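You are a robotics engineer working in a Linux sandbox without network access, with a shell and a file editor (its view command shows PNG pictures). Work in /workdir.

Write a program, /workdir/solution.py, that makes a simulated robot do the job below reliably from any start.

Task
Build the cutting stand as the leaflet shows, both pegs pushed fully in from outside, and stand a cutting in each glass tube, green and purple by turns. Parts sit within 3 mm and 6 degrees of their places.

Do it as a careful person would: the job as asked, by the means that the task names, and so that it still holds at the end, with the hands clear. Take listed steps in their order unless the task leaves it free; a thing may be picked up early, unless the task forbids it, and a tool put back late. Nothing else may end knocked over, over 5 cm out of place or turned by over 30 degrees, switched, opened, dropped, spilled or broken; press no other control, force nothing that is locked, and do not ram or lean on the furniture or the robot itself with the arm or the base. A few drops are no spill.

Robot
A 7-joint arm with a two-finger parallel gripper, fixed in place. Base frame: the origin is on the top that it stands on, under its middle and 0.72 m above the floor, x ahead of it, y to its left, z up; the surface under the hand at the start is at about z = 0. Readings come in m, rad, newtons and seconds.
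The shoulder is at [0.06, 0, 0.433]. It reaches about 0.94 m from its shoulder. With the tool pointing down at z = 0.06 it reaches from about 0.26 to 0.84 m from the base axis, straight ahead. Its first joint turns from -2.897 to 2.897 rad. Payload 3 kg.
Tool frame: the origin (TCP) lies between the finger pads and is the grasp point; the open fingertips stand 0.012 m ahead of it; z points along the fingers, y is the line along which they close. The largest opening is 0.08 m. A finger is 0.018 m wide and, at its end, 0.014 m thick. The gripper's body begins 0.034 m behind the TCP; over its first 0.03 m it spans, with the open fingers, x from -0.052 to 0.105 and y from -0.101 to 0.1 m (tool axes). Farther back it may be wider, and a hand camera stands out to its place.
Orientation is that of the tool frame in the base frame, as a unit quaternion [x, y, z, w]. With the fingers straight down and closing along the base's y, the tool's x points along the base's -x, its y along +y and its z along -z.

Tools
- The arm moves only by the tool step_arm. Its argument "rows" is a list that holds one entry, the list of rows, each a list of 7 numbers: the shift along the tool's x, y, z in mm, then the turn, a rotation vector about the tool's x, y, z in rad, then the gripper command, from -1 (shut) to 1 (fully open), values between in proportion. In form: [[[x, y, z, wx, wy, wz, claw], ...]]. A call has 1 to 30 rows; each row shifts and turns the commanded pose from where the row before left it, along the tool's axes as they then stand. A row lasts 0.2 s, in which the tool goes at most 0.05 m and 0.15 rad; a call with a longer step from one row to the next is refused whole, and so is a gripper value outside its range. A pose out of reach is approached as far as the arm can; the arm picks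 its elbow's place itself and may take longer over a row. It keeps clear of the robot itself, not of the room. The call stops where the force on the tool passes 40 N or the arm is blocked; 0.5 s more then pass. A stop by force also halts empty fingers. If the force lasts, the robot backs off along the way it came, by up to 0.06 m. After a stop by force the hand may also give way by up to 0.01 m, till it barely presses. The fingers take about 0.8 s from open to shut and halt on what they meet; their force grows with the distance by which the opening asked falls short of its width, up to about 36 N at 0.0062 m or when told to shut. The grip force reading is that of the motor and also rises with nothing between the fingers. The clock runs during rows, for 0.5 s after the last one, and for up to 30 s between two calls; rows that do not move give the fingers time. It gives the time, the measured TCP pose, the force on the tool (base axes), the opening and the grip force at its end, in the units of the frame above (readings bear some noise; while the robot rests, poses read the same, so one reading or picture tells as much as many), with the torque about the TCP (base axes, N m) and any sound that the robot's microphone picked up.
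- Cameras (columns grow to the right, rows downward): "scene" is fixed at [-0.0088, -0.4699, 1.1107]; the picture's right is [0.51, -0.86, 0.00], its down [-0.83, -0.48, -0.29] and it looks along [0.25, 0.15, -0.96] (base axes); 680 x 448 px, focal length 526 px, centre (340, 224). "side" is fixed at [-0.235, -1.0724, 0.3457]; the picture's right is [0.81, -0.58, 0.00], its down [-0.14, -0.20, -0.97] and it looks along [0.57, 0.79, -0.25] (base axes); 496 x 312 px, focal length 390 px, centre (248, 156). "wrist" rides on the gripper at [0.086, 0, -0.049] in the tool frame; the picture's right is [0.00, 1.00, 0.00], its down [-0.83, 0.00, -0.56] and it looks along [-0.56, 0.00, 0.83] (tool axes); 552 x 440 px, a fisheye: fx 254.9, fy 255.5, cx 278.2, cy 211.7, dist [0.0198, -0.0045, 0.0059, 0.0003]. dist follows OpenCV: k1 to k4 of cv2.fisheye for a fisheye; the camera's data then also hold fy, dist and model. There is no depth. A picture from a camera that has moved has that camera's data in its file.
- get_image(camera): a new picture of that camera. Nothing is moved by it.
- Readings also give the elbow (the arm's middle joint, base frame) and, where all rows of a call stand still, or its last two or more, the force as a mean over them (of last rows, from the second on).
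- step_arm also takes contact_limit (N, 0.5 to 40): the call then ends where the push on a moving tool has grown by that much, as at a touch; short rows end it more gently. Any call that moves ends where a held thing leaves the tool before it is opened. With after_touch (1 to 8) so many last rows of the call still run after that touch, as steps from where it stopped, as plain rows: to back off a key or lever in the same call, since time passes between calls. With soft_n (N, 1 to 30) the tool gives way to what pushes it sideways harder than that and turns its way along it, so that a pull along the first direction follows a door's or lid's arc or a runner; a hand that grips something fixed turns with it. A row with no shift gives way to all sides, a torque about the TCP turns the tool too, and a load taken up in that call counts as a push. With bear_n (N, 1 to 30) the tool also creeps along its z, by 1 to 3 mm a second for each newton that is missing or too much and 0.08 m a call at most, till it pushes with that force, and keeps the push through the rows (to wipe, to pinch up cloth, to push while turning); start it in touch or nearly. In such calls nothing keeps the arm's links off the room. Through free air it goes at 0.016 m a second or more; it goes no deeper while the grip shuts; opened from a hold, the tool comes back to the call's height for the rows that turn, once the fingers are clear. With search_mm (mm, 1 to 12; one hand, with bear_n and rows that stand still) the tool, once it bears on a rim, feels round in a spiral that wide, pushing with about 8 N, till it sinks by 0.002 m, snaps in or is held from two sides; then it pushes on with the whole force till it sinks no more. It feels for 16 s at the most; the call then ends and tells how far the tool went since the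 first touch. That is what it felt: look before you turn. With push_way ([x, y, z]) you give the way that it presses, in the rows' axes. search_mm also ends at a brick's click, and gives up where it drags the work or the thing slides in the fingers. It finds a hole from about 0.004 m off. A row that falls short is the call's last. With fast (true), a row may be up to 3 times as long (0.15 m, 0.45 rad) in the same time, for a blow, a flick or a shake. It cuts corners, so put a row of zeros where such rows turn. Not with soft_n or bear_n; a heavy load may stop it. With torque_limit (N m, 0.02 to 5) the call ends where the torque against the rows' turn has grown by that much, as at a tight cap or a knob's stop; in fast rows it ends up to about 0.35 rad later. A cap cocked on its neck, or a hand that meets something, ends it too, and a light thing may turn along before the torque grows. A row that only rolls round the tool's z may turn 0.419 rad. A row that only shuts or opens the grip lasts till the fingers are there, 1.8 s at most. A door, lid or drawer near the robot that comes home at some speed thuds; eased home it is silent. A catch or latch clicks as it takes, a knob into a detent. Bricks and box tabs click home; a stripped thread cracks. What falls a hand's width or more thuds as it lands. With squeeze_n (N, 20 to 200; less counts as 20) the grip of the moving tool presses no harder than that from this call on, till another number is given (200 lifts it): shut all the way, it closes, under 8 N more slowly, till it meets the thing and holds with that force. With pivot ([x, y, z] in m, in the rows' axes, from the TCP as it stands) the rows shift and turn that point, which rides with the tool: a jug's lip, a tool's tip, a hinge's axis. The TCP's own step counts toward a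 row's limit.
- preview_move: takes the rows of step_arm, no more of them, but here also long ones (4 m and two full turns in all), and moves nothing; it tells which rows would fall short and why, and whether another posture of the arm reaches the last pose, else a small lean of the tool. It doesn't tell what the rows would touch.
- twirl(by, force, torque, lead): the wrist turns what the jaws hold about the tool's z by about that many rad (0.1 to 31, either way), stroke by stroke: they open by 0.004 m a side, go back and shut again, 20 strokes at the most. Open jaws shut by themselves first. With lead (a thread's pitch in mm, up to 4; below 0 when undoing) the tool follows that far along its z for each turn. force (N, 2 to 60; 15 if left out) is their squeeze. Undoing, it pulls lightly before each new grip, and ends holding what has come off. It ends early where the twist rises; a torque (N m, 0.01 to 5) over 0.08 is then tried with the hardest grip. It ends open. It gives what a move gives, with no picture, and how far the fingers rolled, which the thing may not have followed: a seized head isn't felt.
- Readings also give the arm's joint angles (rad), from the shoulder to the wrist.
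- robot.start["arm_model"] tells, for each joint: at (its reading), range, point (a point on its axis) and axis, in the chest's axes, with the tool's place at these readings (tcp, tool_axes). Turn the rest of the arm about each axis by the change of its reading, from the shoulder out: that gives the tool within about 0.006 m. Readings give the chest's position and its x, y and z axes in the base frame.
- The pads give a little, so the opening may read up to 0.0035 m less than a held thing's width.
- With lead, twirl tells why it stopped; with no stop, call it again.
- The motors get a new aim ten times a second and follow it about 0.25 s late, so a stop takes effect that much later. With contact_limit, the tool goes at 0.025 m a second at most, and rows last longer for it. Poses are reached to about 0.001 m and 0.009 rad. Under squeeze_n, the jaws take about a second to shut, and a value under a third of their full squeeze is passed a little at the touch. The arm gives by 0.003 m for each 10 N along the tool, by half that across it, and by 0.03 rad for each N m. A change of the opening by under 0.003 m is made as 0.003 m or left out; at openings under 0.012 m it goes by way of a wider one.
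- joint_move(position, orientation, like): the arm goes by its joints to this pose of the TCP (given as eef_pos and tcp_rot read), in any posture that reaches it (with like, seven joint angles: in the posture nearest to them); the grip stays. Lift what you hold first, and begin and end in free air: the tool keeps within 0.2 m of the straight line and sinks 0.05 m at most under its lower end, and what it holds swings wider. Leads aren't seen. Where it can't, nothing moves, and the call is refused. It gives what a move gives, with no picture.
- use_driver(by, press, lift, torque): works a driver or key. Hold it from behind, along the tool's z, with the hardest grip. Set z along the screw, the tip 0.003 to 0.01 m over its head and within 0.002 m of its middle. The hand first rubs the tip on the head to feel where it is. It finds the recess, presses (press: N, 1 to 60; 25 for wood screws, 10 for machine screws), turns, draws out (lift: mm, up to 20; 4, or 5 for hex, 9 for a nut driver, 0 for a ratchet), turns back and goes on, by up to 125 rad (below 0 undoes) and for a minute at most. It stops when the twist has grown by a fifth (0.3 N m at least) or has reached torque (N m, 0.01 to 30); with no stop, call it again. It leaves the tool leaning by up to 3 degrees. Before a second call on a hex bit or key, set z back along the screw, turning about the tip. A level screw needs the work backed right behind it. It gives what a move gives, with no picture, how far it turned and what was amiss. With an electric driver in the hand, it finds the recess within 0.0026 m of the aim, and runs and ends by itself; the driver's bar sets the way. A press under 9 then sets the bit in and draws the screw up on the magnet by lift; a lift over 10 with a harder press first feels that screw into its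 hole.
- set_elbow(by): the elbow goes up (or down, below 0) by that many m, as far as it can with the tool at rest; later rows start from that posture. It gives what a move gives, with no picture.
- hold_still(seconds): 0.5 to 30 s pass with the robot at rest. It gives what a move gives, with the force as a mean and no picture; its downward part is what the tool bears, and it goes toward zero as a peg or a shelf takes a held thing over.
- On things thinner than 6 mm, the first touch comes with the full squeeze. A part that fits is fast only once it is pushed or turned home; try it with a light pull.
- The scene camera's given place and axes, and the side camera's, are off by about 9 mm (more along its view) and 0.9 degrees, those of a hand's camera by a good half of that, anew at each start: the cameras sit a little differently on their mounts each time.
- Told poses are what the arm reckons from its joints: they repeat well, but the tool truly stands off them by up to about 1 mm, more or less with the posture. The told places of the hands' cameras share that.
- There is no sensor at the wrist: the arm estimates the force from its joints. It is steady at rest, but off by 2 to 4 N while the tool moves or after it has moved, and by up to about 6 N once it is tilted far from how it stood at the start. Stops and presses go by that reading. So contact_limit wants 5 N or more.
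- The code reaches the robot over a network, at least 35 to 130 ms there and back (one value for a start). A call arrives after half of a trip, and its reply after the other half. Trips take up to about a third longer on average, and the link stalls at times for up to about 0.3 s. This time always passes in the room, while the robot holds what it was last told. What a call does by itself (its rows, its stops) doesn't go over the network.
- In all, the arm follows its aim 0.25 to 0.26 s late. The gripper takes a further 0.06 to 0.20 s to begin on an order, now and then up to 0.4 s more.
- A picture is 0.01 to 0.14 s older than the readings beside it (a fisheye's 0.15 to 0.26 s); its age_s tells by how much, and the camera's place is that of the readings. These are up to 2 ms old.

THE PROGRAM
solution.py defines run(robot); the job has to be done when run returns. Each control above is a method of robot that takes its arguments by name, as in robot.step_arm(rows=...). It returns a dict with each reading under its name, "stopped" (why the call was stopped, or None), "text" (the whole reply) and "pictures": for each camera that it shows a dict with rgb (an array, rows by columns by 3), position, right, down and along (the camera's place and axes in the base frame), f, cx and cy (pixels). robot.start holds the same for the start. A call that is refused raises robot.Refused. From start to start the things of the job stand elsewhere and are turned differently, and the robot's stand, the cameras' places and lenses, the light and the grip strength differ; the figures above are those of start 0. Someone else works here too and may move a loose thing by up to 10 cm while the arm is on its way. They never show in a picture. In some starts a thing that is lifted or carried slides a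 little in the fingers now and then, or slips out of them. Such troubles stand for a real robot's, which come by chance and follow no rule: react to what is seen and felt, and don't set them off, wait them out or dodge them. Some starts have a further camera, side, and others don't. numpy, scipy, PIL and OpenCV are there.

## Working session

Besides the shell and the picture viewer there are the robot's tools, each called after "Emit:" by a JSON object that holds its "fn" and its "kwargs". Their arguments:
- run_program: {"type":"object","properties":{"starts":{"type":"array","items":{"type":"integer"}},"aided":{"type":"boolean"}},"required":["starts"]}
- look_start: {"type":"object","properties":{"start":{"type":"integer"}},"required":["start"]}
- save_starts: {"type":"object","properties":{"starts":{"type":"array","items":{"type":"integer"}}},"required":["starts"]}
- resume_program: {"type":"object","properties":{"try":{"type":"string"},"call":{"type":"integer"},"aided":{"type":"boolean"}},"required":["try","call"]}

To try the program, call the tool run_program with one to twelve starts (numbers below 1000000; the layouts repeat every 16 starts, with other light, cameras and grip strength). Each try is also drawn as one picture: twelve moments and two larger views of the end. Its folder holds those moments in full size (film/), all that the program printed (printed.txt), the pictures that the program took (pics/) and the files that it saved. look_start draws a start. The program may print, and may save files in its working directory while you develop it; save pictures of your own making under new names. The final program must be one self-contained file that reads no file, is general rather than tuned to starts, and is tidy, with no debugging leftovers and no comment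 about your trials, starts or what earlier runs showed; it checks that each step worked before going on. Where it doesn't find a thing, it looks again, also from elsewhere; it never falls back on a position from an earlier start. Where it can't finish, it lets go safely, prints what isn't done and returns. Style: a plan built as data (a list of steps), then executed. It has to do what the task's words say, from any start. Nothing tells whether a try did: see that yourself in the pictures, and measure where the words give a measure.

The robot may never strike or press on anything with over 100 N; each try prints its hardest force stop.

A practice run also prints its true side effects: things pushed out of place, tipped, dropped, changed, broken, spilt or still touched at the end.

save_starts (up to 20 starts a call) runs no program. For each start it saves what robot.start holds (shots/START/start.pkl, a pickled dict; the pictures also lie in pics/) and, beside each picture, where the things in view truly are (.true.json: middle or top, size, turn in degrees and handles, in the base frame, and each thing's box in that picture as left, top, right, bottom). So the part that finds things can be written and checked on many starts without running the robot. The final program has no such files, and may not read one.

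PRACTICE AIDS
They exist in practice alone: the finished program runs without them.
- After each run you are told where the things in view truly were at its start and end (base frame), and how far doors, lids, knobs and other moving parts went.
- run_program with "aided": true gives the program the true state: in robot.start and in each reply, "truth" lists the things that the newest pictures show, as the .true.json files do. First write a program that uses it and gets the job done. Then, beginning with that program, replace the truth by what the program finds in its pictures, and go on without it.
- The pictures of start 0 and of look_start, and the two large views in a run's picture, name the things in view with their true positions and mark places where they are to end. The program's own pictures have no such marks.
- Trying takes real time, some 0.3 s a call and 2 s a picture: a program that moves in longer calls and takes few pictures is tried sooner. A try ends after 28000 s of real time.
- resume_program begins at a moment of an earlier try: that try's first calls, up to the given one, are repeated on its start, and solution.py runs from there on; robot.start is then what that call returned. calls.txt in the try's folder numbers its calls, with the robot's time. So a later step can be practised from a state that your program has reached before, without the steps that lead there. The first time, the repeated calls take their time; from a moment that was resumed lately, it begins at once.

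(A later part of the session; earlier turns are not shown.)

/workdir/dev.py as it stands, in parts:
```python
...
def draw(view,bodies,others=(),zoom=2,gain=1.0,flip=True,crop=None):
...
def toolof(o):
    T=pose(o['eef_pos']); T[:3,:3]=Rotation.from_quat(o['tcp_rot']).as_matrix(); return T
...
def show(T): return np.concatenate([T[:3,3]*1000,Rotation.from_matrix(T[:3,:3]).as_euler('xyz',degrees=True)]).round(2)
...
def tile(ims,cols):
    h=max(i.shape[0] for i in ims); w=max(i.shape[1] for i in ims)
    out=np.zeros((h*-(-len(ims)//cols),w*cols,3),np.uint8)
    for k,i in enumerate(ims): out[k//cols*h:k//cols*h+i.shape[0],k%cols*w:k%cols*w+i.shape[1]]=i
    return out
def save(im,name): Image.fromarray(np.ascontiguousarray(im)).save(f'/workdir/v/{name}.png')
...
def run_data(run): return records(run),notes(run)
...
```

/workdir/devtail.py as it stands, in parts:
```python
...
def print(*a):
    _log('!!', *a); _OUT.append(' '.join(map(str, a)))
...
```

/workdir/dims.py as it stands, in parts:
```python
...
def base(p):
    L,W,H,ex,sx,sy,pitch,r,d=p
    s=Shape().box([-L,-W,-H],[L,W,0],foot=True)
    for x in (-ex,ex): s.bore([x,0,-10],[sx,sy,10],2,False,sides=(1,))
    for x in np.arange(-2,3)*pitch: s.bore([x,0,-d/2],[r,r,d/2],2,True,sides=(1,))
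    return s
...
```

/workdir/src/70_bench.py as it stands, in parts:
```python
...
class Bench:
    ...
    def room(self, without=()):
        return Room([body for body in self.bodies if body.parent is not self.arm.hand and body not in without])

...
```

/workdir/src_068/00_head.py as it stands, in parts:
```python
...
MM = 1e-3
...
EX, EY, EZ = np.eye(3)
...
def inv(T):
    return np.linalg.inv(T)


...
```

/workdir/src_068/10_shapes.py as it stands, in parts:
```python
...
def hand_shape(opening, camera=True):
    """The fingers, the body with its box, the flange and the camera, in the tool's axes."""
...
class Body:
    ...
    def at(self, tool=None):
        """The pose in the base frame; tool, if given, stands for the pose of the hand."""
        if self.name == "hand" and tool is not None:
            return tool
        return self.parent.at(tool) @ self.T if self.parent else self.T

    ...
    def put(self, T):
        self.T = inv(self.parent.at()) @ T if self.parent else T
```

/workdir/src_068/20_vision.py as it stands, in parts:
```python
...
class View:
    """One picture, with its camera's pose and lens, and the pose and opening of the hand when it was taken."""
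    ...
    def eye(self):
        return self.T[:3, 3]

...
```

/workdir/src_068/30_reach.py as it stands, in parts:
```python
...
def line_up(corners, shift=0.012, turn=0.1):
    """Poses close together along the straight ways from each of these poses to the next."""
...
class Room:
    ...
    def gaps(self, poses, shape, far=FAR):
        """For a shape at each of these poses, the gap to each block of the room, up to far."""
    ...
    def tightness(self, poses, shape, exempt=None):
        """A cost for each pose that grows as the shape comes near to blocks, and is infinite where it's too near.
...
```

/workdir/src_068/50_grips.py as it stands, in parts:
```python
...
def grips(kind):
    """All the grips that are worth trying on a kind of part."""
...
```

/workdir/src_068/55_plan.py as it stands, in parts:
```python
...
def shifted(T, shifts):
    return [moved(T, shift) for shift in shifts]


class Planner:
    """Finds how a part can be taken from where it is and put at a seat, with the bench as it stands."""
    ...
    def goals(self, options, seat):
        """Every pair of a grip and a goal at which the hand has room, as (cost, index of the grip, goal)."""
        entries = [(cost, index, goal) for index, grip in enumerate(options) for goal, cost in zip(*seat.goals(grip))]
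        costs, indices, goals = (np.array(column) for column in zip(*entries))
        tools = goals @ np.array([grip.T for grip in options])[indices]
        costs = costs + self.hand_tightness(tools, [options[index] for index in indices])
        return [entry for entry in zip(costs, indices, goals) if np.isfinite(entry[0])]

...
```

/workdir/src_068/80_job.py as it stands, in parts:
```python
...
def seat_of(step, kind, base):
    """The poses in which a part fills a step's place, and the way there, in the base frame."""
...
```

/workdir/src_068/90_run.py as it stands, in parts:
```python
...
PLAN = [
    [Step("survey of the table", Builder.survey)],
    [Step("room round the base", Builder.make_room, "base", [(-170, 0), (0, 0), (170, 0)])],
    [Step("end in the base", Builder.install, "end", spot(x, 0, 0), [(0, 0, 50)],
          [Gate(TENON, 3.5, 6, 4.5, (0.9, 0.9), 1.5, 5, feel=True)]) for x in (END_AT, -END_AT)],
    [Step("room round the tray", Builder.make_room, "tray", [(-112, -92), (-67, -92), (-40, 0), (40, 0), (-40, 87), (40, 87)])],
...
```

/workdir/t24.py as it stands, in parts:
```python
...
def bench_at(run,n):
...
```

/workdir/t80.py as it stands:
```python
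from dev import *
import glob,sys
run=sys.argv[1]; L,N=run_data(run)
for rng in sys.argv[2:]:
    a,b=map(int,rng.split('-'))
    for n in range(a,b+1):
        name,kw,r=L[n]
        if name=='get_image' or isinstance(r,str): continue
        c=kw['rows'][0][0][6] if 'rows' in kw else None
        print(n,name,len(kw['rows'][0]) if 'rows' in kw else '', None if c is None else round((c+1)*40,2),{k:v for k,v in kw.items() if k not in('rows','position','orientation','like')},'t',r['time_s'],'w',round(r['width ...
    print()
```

```bash
cd /workdir && ls runs/069_start30012 | head -30; cat > t95.py <<'E'
from t24 import *
w=bench_at('069_start30012',34); b=w.bench
for x in b.bodies: print(x.name, show(x.at()))
for step in PLAN[2]:
    seat=seat_of(step,'end',b.base.T)
    for part in [p for p in b.parts if p.name=='end']:
        pl=Planner(b,part)
        opts=grips('end')
        gl=pl.goals(opts,seat)
        print(step.text, len(opts), len(gl), show(part.at()))
        for cost,i,goal in sorted(gl,key=lambda e:e[0])[:6]:
            grip=opts[i]; tool=goal@grip.T; shape=part.shape
            loads=[(hand_shape(grip.width),np.eye(4)),(shape,inv(grip.T))]
            poses=line_up(shifted(tool,seat.way+[0*EZ]),0.008)
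            resting=pl.outside.gaps(goal[None],shape)[0].clip(0)-2*MM
            print('  ',round(cost,2),show(grip.T),pl.room.tightness(poses,loads[0][0]).max(),pl.outside.tightness(poses@loads[1][1],shape,resting).max(), pl.put(grip,goal,seat.way) is not None)
E
./py t95.py
```

```text
calls.txt
film
film.png
log.txt
notes.pkl
pics
printed.txt
rec.pkl
solution.py
table [0. 0. 0. 0. 0. 0.]
mounting [0. 0. 0. 0. 0. 0.]
counter [335.26 690.29   0.31   0.06  -0.04  90.06]
board [335.26 690.29   0.31   0.06  -0.04  90.06]
tube [335.37 590.28   8.24   0.06  -0.04  90.06]
tube [335.32 640.28   8.27   0.06  -0.04  90.06]
tube [335.27 690.28   8.31   0.06  -0.04  90.06]
tube [335.22 740.28   8.34   0.06  -0.04  90.06]
tube [335.18 790.28   8.38   0.06  -0.04  90.06]
tray [295.57  34.8    0.4    0.03   0.13 175.5 ]
lower rail [295.52  34.81  20.4    0.03   0.13 175.5 ]
top rail [288.7  -51.92  20.44   0.03   0.13 175.5 ]
end [297.59 124.93  26.35   0.13  -0.03 -94.5 ]
end [217.84 131.21  26.17   0.13  -0.03 -94.5 ]
peg [414.45 118.24  15.6    0.13  -0.03 -94.5 ]
peg [369.59 121.77  15.5    0.13  -0.03 -94.5 ]
leaflet [ 88.82 540.05   5.75 -30.33   0.28  92.39]
base [ 60.01 466.    23.12  -0.08  -0.16  92.49]
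green cutting [165.36 646.99  27.41  91.82 -20.84  -5.85]
green cutting [107.45 595.28   0.71  62.21  70.49 134.7 ]
green cutting [ 98.99 390.09   0.83 -70.7  -71.29 -42.25]
purple cutting [ 178.33  754.63   39.58 -104.21  -55.45  165.97]
purple cutting [216.8  909.98   2.35 -73.58 -61.55 135.81]
end in the base 244 16 [297.59 124.93  26.35   0.13  -0.03 -94.5 ]
   0.09 [  0.   0.  86. 180.  15. -90.] 0.050603210545912956 inf False
   0.09 [  0.   0.  86. 180.  15.  90.] 0.050603210545912956 inf False
   0.21 [  0.   0.  86. 180.  30.  90.] 0.04573339170528359 inf False
   0.21 [  0.   0.  86. 180.  30. -90.] 0.04573339170528188 inf False
   0.37 [  0.   0.  86. 180. -45. -90.] 0.0030728494556446447 inf False
   0.37 [  0.   0.  86. 180. -45.  90.] 0.0030728494556448416 inf False
end in the base 244 16 [217.84 131.21  26.17   0.13  -0.03 -94.5 ]
   0.09 [  0.   0.  86. 180.  15. -90.] 0.050603210545912956 inf False
   0.09 [  0.   0.  86. 180.  15.  90.] 0.050603210545912956 inf False
   0.21 [  0.   0.  86. 180.  30.  90.] 0.04573339170528359 inf False
   0.21 [  0.   0.  86. 180.  30. -90.] 0.04573339170528188 inf False
   0.37 [  0.   0.  86. 180. -45. -90.] 0.0030728494556446447 inf False
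   0.37 [  0.   0.  86. 180. -45.  90.] 0.0030728494556448416 inf False
end in the base 244 18 [297.59 124.93  26.35   0.13  -0.03 -94.5 ]
   0.13 [  0.   0.  86. 180.  15. -90.] 0.09239440871155764 inf False
   0.13 [  0.   0.  86. 180.  15.  90.] 0.09239440871155642 inf False
   0.25 [  0.   0.  86. 180.  30. -90.] 0.08576488522385464 inf False
   0.25 [  0.   0.  86. 180.  30.  90.] 0.08576488522385697 inf False
   0.39 [  0.   0.  86. 180. -45.  90.] 0.018070315489017007 inf False
   0.39 [  0.   0.  86. 180.  45. -90.] 0.018070315489017007 inf False
end in the base 244 18 [217.84 131.21  26.17   0.13  -0.03 -94.5 ]
   0.13 [  0.   0.  86. 180.  15. -90.] 0.09239440871155764 inf False
   0.13 [  0.   0.  86. 180.  15.  90.] 0.09239440871155642 inf False
   0.25 [  0.   0.  86. 180.  30. -90.] 0.08576488522385464 inf False
   0.25 [  0.   0.  86. 180.  30.  90.] 0.08576488522385697 inf False
   0.39 [  0.   0.  86. 180. -45.  90.] 0.018070315489017007 inf False
   0.39 [  0.   0.  86. 180.  45. -90.] 0.018070315489017007 inf False
```

```bash
cd /workdir && cat src/70_bench*
```

```text
# ---------------------------------------------------------------- what stands where

FLAT = spread([8, 8, 0.8], [0.25, 0.25, 4])     # a thing that lies on the table, its place roughly known
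MOUNT_SPREAD = spread([5, 5, 9], 0.8)
GOOD_MATCH = 0.74
CUTTINGS = {"green": 3, "purple": 2}
BOARD_AREA = ((-190, 190), (-40, 300), 20)      # mm; where the cuttings are looked for first
# The ways in which a kind of part may rest on a level surface.
RESTS = {"end": [spot(0, 0, TENON), spot(0, 0, 5.9) @ pose(turn=np.pi / 2 * EY)], "rail": [spot(0, 0, RAIL_THICK / 2)],
         "peg": [spot(0, 0, 6.9)], "tube": [np.eye(4), spot(0, 0, TUBE_RADIUS) @ pose(turn=np.pi / 2 * EY)]}


def in_axes(T, wide):
    """A spread, as seen from the axes T."""
    return np.sqrt(wide.reshape(2, 3) ** 2 @ T[:3, :3] ** 2).ravel()


def middle_of(body):
    return placed(body.at()[None], body.shape)[0].mean(0)


class Bench:
    """The things on the table as far as they are known, and ways to look at them and to get about among them."""

    def __init__(self, arm):
        self.arm = arm
        self.table, self.mounting = Body("table", table_shape()), Body("mounting", mounting_shape())
        self.bodies = [self.table, self.mounting]
        self.board, self.tray = Body("board", board_shape()), Body("tray", tray_shape())
        self.base, self.leaflet = Body("base", base_shape()), Body("leaflet", leaflet_shape())
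        self.parts = [Body("lower rail", rail_shape(40.6), spot(0, 0, 20), self.tray, "rail"),
                      Body("top rail", rail_shape(28.8), spot(0, 87, 20), self.tray, "rail")]
        self.parts += [Body("end", end_shape(), spot(x, -90, 26, 90), self.tray) for x in (5, 85)]
        self.parts += [Body("peg", peg_shape(), spot(x, -92.5, 15, 90), self.tray) for x in (-112, -67)]
        self.parts += [Body("tube", tube_shape(), spot(x, 0, SHEET), self.board) for x in RACK_HOLES]
        self.counter = Body("counter", counter_shape(), parent=self.board)
        self.rests = {self.board: np.eye(4), self.tray: np.eye(4), self.base: spot(0, 0, BASE_TOP), self.leaflet: LEAFLET_LEAN}
        self.sightings = []
        self.tried = []         # poses of the tool at which taking a part has failed
        self.haunts = {}        # for each lost thing, a block round the place where it may be

    def group(self, body):
        """A body with all that ride on it."""
        return [body] + [b for b in self.parts if b is not body and body in b.chain()]

    def held(self):
        return [body for body in self.bodies if body.parent is self.arm.hand]

    def room(self, without=()):
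        return Room([body for body in self.bodies if body.parent is not self.arm.hand and body not in without])

    def loads(self):
        return [(self.arm.hand.shape, np.eye(4))] + [(body.shape, body.T) for body in self.held()]

    def air(self):
        """The room for quick moves: it also spares the places where lost things may be."""
        return Room([body for body in self.bodies if body.parent is not self.arm.hand] + list(self.haunts.values()))

    def go(self, q):
        """Takes the arm to a posture through free air."""
        arm, barred = self.arm, []
        for _ in range(6):
            route = self.air().route(arm.q, q, self.loads(), barred)
            if route is None:
                break
            for stop, straight in route:
                start = arm.q
                if not (arm.glide([forward(stop)[0]], touch=12) if straight else arm.swing(stop)):
                    break
            else:
                return
            if arm.stopped and self.held() and arm.width < arm.opening + 0.0007:
                raise Trouble("the part in the hand was lost on the way")
            if arm.stopped:
                arm.glide([forward((arm.q + start) / 2)[0]], touch=15)
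                raise Trouble("the arm met something on its way")
            barred.append(np.array([start, stop]))
        raise Trouble("no free way for the arm")

    def vantage(self, points, distance, taken=(), floor=0.0, steep=1.0, facing=None, stem=None):
        """A posture from which the hand's camera sees these points, from another side than the views taken.

        floor is the tool's least height; facing is the normal of a plane that shouldn't be seen edge-on; stem is the
        direction of a line that is best seen square-on.
        """
        centre, lens = points.mean(0), self.arm.first["wrist"]
        sides = [EZ] + [np.cos(up * DEG) * heading(round_ * DEG) + np.sin(up * DEG) * EZ
                        for up in (75, 60, 45, 30) for round_ in range(0, 360, 30)]
        options = list(itertools.product(sides, (1, 0.75, 1.35), np.arange(8) * 45 * DEG))
        side, scale, roll = (np.array(column) for column in zip(*options))
        cameras = np.array([frame(centre + s * k * distance, -s, np.cross(s, EX + 0.01 * EY)) for s, k, _ in options])
        tools = cameras @ turned(roll) @ inv(CAMERA)
        cost = 2 * np.abs(np.log(scale)) + steep * np.arccos(side[:, 2]) ** 2
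        if facing is not None:
            cost += 5 * (np.abs(side @ facing) < 0.24)
        for view in taken:
            cost += 3 * np.exp((side @ unit(view.eye - centre) - 1) / 0.12) + 0.3 * tools[:, :3, 0] @ view.tool[:3, 0]
        if stem is not None:
            cost += 4 * (side @ stem) ** 2
            for view in taken:
                cost += 4 * (unit(np.cross(side, stem)) @ unit(np.cross(view.eye - centre, stem))) ** 4
        room, loads = self.air(), self.loads()
        able = np.nonzero((spare_reach(tools) > 0) & (tools[:, 2, 3] > floor))[0]
        able = able[room.load_gap(tools[able], loads) > SWING_MARGIN]
        least, best = np.inf, None
        for index in able[np.argsort(cost[able])][:260]:
            if cost[index] > least:
                break
            total = cost[index] + 6 * (1 - lens.imagined(tools[index]).shows(points, self.bodies).mean())
            if total < least:
                effort, path = room.posture_path([tools[index]], loads, self.arm.q)
                if total + 0.6 * effort < least:
                    least, best = total + 0.6 * effort, path[0]
        if best is None:
            raise Trouble("no place to look from")
        return best

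    def look_at(self, points, *wishes, **more):
        self.go(self.vantage(points, *wishes, **more))
        return self.arm.look()

    @staticmethod
    def patch(T, x, y, z):
        """A grid of points in a body's axes, given by their ranges in mm."""
        return carry(T, np.array(list(itertools.product(np.linspace(*x, 5), np.linspace(*y, 4), [z]))) * MM)

    @staticmethod
    def outline(body):
        """Points on and just over a body."""
        corners = np.array(list(itertools.product((-1, 1), repeat=3)))
        points = np.concatenate([block[:3] + corners * (block[3:] + MM) for block in body.shape.blocks])
        if body.kind == "cutting":
            points = np.concatenate([SPINE[::2], LEAVES[::4]])
        return carry(body.at(), points)

    # ------------------------------------------------------------ the first survey

    def spy(self, body, views, centre, reach, yaws, cell):
        """Looks for a large thing with its riders in each of the views, and notes where it shows in them."""
        members = [b for b in self.group(body) if b.kind not in ("peg", "tube", "cutting")]
        others = [b for b in self.bodies if b not in members]
        place, seen = body.T, False
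        grace = 0.08 * (body is self.base and len(members) > 3)     # much of a built stand lies in shade or behind glass
        for view in views:
            best, sighting = GOOD_MATCH - grace, None
            for T in [place] + [T for _, T in scan(members, [self.rests[body]], centre, reach, yaws, [view], cell, 3)]:
                if any(gap(T, b.T)[0] < 0.17 for b in (self.board, self.tray, self.base) if b in others):
                    continue
                body.T = T
                found = fit([view], [(body, T, spread(8, [1, 1, 4]))], others + members, (5, 3, 2))
                match = pooled({member: found[member] for member in members})
                quality = match.share * match.count / (match.count + 0.04 * len(body.shape.points) + 1) + grace * (T is place)
                if quality > best:
                    points = thinned(np.concatenate([view.edges(b, others + members)[:, 2] for b in members]), 16)
                    best, place = quality, self.levelled(body)
                    sighting = (view, body, carry(inv(body.T), points), view.project(points))
            if sighting:
                seen = True
                self.sightings.append(sighting)
        body.T = place
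        return seen

    def levelled(self, body):
        """The pose in which a large thing would rest exactly."""
        T = turned(yaw_of(body.T)) @ self.rests[body]
        T[:2, 3] = body.T[:2, 3]
        return T

    def calibrate(self, views):
        """Sets the cameras' mounts and the large things' places so that they agree with the sightings and the views."""
        mounts = list(dict.fromkeys(view.mount for view, _, _, _ in self.sightings))
        large = {body: self.levelled(body) for body in self.rests}

        def misses(x):
            for mount, (shift, turn) in zip(mounts, x[3 * len(large):].reshape(-1, 2, 3) * MOUNT_SPREAD.reshape(2, 3)):
                mount.T = pose(shift, turn)
            for (body, T), (dx, dy, yaw) in zip(large.items(), 0.03 * x.reshape(-1, 3)):
                body.T = turned(yaw) @ T
                body.T[:3, 3] = T[:3, 3] + [dx, dy, 0]
            return np.concatenate([(view.project(carry(body.T, points)) - pixels).ravel()
                                   for view, body, points, pixels in self.sightings] + [x])

        misses(least_squares(misses, np.zeros(3 * len(large) + 6 * len(mounts)), loss="soft_l1", max_nfev=40).x)
        free = [(b, self.levelled(b), spread(4, 1) if b is self.leaflet else FLAT) for b in large]
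        return fit(views, free + [(mount, np.eye(4), MOUNT_SPREAD) for mount in mounts], self.bodies, (4, 3, 2, 2))

    def find_layout(self):
        """Finds the board, the tray, the base and the leaflet roughly, from high above."""
        arm, scene = self.arm, self.arm.first["scene"]
        middle = scene.on_level(scene.centre, 0)
        if arm.T[2, 3] < 0.35:
            arm.glide([moved(arm.T, (0.36 - arm.T[2, 3]) * EZ)], 0.1)
        ceiling = Body("unknown", Shape(opaque=False).solid([-2000, -2000, 0], [2000, 2000, 290]))
        ceiling.T = frame(SHOULDER * [1, 1, 0], EZ, middle - SHOULDER) @ spot(2130, 0, 0)
        self.bodies.append(ceiling)
        places = [middle + 0.25 * heading(angle * DEG) * (angle > 0) for angle in (0, 360, 120, 240, 60, 180, 300)]
        views, taken = [scene], []
        for place in places:
            taken.append(self.look_at(self.patch(pose(place), (-200, 200), (-200, 200), 0), 0.52, taken[-1:], 0.33, 3))
            views = views[len(taken) > 1:] + [taken[-1], arm.look("scene")]
            for body in (self.board, self.tray, self.base):
                if body not in self.bodies and self.spy(body, views, middle, 0.65, np.arange(120) * 3 * DEG, 0.004):
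                    self.bodies += self.group(body)
            if self.board in self.bodies and self.leaflet not in self.bodies:
                behind, yaws = carry(self.board.T, [-0.28, 0.25, 0]), yaw_of(self.board.T) + steps(24, 2) * DEG
                if self.spy(self.leaflet, views + taken[:-1], behind, 0.26, yaws, 0.004):
                    self.bodies.append(self.leaflet)
            missing = [body.name for body in self.rests if body not in self.bodies]
            if not missing:
                self.bodies[self.bodies.index(ceiling)] = self.counter
                return taken
            views = views[:1] if len(taken) == 1 else []
        raise Trouble("not found: " + ", ".join(missing))

    def survey(self):
        """Measures where everything stands, and with that how the cameras truly sit."""
        views = self.find_layout()
        tour = [(self.tray, ((-130, 130), (-110, 110), 25), 0.27, 2), (self.base, ((-135, 135), (-40, 40), 1), 0.26, 1),
                (self.board, BOARD_AREA, 0.36, 4)]
        for body, area, distance, count in tour:
            taken, facing = [], body.T[:3, 1] if body is self.board else None
            for _ in range(count):
                taken.append(self.look_at(self.patch(body.T, *area), distance, taken, 0.2, 1, facing))
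                self.spy(body, taken[-1:], body.T[:3, 3], 0.13, yaw_of(body.T) + steps(30, 1.5) * DEG, 0.002)
            views += taken
        self.calibrate(views + [self.arm.look("scene")])
        self.counter.ride(None)
        if self.base.T[:2, 0] @ self.base.T[:2, 3] < 0:
            self.base.T = self.base.T @ turned(np.pi)
        self.find_plants(views[-5:])

    def find_plants(self, views):
        """Finds the cuttings on and around the board, with further views if some don't show in these."""
        centre, racked = carry(self.board.T, [0, 0.13, 0.05]), [self.board.T @ spot(x, 115, SHEET) for x in RACK_HOLES]
        for colour, count in CUTTINGS.items():
            found = find_cuttings(colour, views, self.bodies, centre, 0.42, racked)
            for _ in range(3):
                if len(found) < count:
                    views = views + [self.look_at(self.patch(self.board.T, *BOARD_AREA), 0.4, views, 0.24, 0.5, self.board.T[:3, 1])]
                    found = max(find_cuttings(colour, views, self.bodies, centre, 0.42, racked), found, key=len)
            for cutting in found[:count]:
                self.bodies.append(cutting)
                x, y, _ = carry(inv(self.board.T), middle_of(cutting))
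                cutting.ride(self.board if max(abs(x), abs(y - 0.065)) < 0.13 else None)
            self.parts += found[:count] + [Body(f"{colour} cutting", cutting_shape(), self.board.T, None, "cutting", colour)
                                           for _ in range(count - len(found))]

    # ------------------------------------------------------------ things that have moved

    def suspect(self, body, stray):
        """Keeps quick moves away from where a thing may be: up to stray (mm) from its last place."""
        axes = turned(yaw_of(body.at()))
        points = carry(inv(axes), np.concatenate([self.outline(member) for member in self.group(body)])) / MM
        self.haunts[body] = Body("haunt", Shape().solid(points.min(0) - [stray, stray, 500], points.max(0) + [stray, stray, 0]), axes)

    def lose(self, body):
        """Notes that a thing isn't where it was thought to be."""
        if body.parent not in (self.tray, self.board):
            body.ride(None)
        gone = self.group(body)
        self.bodies = [other for other in self.bodies if other not in gone]

    def twin(self, body):
        """Whether a body stands in the place of another one of its kind."""
        return any(other.kind == body.kind and other is not body and np.linalg.norm(middle_of(other) - middle_of(body)) < 0.012
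                   for other in self.bodies)

    def spy_part(self, part, views, centre, reach):
        """Looks for a rigid part in the views; tells whether it was found. A tube may have dropped into a hole."""
        last, bodies, glass = part.T, self.bodies + [part], part.kind == "tube"
        rests = [moved(rest, level * MM * EZ) for rest in RESTS[part.kind] for level in (0, SHEET, 15, BASE_TOP)]
        yaws = np.arange(0, 360, 3 if part.kind == "rail" else 7.5) * DEG
        holes = [self.board.T @ spot(x, 0, SHEET) for x in RACK_HOLES] + [self.base.T @ spot(x, 0, -CUP_DEPTH) for x in HOLES]
        best, place = GOOD_MATCH - 0.12, None
        for T in [last] + holes * glass + [T for _, T in scan([part], rests, centre, reach, yaws, views, reach / 90, 12)]:
            part.T = T
            match = fit(views, [(part, T, in_axes(T, spread([3, 3, 4], 5)))], bodies, (6, 4, 3, 2, 2))[part]
            quality = match.share * match.count / (match.count + 0.06 * len(part.shape.points) + 2)
            if glass:
                buried = ball_gaps(middle_of(part)[None, None], np.zeros(1), self.room().blocks).min() < 0.002
                quality += np.clip(3 * veil(part, views, bodies) - 0.2, -0.4, 0.2) - buried
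            note("  candidate", part.name, round(quality, 2), match, show(part.T))  # dev
            if quality > best and not self.twin(part):
                best, place = quality, part.T
        part.T = last if place is None else place
        for T in holes[:len(RACK_HOLES)] * (glass and place is not None):
            if np.linalg.norm(middle_of(part) - carry(T, TUBE_LENGTH / 2 * MM * EZ)) < 0.012:
                part.parent, part.T = self.board, inv(self.board.T) @ T
        return place is not None

    def spy_cutting(self, cutting, views, centre, reach):
        """Looks for a cutting in the views; tells whether it was found."""
        last = cutting.T
        for found in find_cuttings(cutting.colour, views, self.bodies, centre, reach + 0.09, [last]):
            cutting.T = found.T
            if not self.twin(cutting):
                return True
        cutting.T = last
        return False

    def locate(self, body):
        """Looks for a thing where it was last, and then farther and farther from there; tells whether it was found."""
        last = middle_of(body) * [1, 1, 0]
        areas = [(last, 0.15), (last, 0.3)] + [(last + 0.33 * heading(angle * DEG), 0.2) for angle in range(0, 360, 60)]
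        for centre, reach in areas[:2] if body in self.rests else areas:
            views, area = [], self.patch(pose(centre), (-800 * reach, 800 * reach), (-800 * reach, 800 * reach), 20)
            with contextlib.suppress(Trouble):
                for _ in range(4 if body.kind == "cutting" else 2):
                    views.append(self.look_at(area, 0.14 + 0.8 * reach, views, 0.2))
            if len(views) < 2:
                continue
            if body in self.rests:
                found = self.spy(body, views, centre, reach, yaw_of(body.T) + steps(88, 2) * DEG, 0.003)
            else:
                found = (self.spy_cutting if body.kind == "cutting" else self.spy_part)(body, views, centre, reach)
            note("search", body.name, found, show(body.T))  # dev
            if found:
                return True
        return False

    def moved_along(self, part):
        """Looks whether the tray or the board that a lost part was on has moved; if not, the part counts as loose."""
        carrier, place, last = part.parent, part.T, part.parent.T
        part.ride(None)
        self.suspect(carrier, 60)
        self.locate(carrier)
        del self.haunts[carrier]
        distance, angle = gap(last, carrier.T)
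        if distance > 0.005 or angle > 2.5 * DEG:
            part.parent, part.T = carrier, place
        else:
            carrier.T = last
        return part.parent is not None

    def search(self, body):
        """Tries to find a lost thing again; tells whether it was found."""
        found = body.parent and self.moved_along(body) or self.locate(body)
        if found:
            self.haunts.pop(body, None)
            self.bodies += self.group(body)
        return found
```

```bash
cd /workdir && cat ov.py; ./py t80.py 069_start30012 0-35 | cut -c1-200; ls runs/069_start30012/pics | head -20
```

```text
from dev import *
run=sys.argv[1]; ims=[]; zoom=2; crop=None; cols=2; raw=False
for a in sys.argv[2:]:
    if a[0]=='z': zoom=int(a[1:]); continue
    if a[0]=='c': crop=list(map(int,a[1:].split(','))); continue
    if a[0]=='k': cols=int(a[1:]); continue
    if a=='raw': raw=not raw; continue
    if a[0]=='@': run=a[1:]; continue
    v,B=state_at(run,int(a))
    sh=[b for b in B if b.kind in('base','end','rail','peg','tube','cutting','board','tray')]
    im=np.ascontiguousarray(draw(v,[] if raw else sh,[b for b in B if b not in sh],zoom,gain=min(2.5,110/np.median(v.rgb)),crop=crop))
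    cv2.putText(im,a,(8,25),0,.8,(255,255,0),2); ims.append(im)
save(tile(ims,cols),'ov')
0 start  None {} t 0.0 w 80.0 F 0.0 [0.0, 0.0, 0.0] [410. 279. 349.] 
1 step_arm 1 80.0 {} t 0.8 w 80.0 F 0.1 [0.5, -0.3, 0.4] [410. 280. 361.] 
2 joint_move  None {} t 2.4 w 80.0 F 0.2 [-1.3, -1.6, 0.7] [401. 382. 431.] 
3 step_arm 1 80.0 {} t 3.2 w 80.0 F 0.1 [-1.3, -1.5, 0.7] [401. 382. 431.] 
6 joint_move  None {} t 18.9 w 80.0 F 0.0 [0.3, -0.1, -1.7] [687. 386. 427.] 
7 step_arm 1 80.0 {} t 19.7 w 80.0 F 0.1 [0.2, -0.1, -1.7] [687. 386. 427.] 
10 joint_move  None {} t 24.9 w 80.0 F 0.1 [0.6, -1.7, -1.2] [315.  35. 208.] 
11 step_arm 1 80.0 {} t 25.7 w 80.0 F 0.0 [0.8, -1.7, -0.9] [316.  35. 208.] 
13 joint_move  None {} t 30.9 w 80.0 F 0.1 [0.4, -0.3, -0.6] [336.  78. 201.] 
14 step_arm 1 80.0 {} t 31.7 w 80.0 F 0.1 [0.5, -0.4, -0.6] [336.  78. 201.] 
16 joint_move  None {} t 36.4 w 80.0 F 0.1 [-1.0, 0.9, -0.8] [ 40. 391. 272.] 
17 step_arm 1 80.0 {} t 37.1 w 80.0 F 0.0 [-0.9, 1.0, -0.6] [ 40. 391. 272.] 
19 joint_move  None {} t 41.8 w 80.0 F 0.0 [-1.1, -0.4, 0.1] [237. 679. 290.] 
20 step_arm 1 80.0 {} t 42.5 w 80.0 F 0.0 [-1.1, -0.4, 0.1] [236. 679. 290.] 
22 joint_move  None {} t 46.8 w 80.0 F 0.0 [0.9, -1.7, -0.8] [333. 551. 224.] 
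23 step_arm 1 80.0 {} t 47.5 w 80.0 F 0.1 [0.9, -1.6, -0.8] [333. 551. 224.] 
25 joint_move  None {} t 52.3 w 80.0 F 0.1 [-1.2, 0.2, 0.9] [ 91. 713. 267.] 
26 step_arm 1 80.0 {} t 53.3 w 80.0 F 0.0 [-1.1, 0.2, 0.8] [ 92. 713. 267.] 
28 joint_move  None {} t 56.2 w 80.0 F 0.1 [0.5, -1.2, -0.7] [370. 686. 242.] 
29 step_arm 1 80.0 {} t 56.9 w 80.0 F 0.1 [0.3, -1.2, -0.6] [370. 687. 242.] 
32 joint_move  None {} t 70.4 w 80.0 F 0.1 [-1.0, 0.0, -0.7] [ 98. 638. 311.] 
33 step_arm 1 80.0 {} t 71.1 w 80.0 F 0.0 [-1.0, 0.0, -0.8] [ 98. 638. 311.] 
35 step_arm 3 27.8 {} t 84.9 w 27.8 F 0.0 [-1.0, 0.0, -0.7] [ 98. 638. 311.] 

000_scene.json
000_scene.png
000_side.json
000_side.png
000_wrist.json
000_wrist.png
004_wrist.json
004_wrist.png
005_scene.json
005_scene.png
009_wrist.json
009_wrist.png
010_scene.json
010_scene.png
014_wrist.json
014_wrist.png
018_wrist.json
018_wrist.png
022_wrist.json
022_wrist.png
```

```bash
cd /workdir && cat > t96.py <<'E'
from t24 import *
w=bench_at('069_start30012',34); b=w.bench
L,N=run_data('069_start30012')
ims=[]
for n in (4,5,8,18):
    r=L[n][2]; cam=list(r['pictures'])[0]; m=n
    while 'eef_pos' not in L[m][2]: m-=1
    v=View(r['pictures'][cam],w.arm.mounts[cam],toolof(L[m][2]),.08)
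    im=np.ascontiguousarray(draw(v,[b.base,b.leaflet],[],2,gain=min(2.5,110/np.median(v.rgb))))
    ims.append(cv2.resize(im,(1000,int(1000*im.shape[0]/im.shape[1]))))
save(tile(ims,2),'ov')
E
./py t96.py
```

```text
(no output)
```

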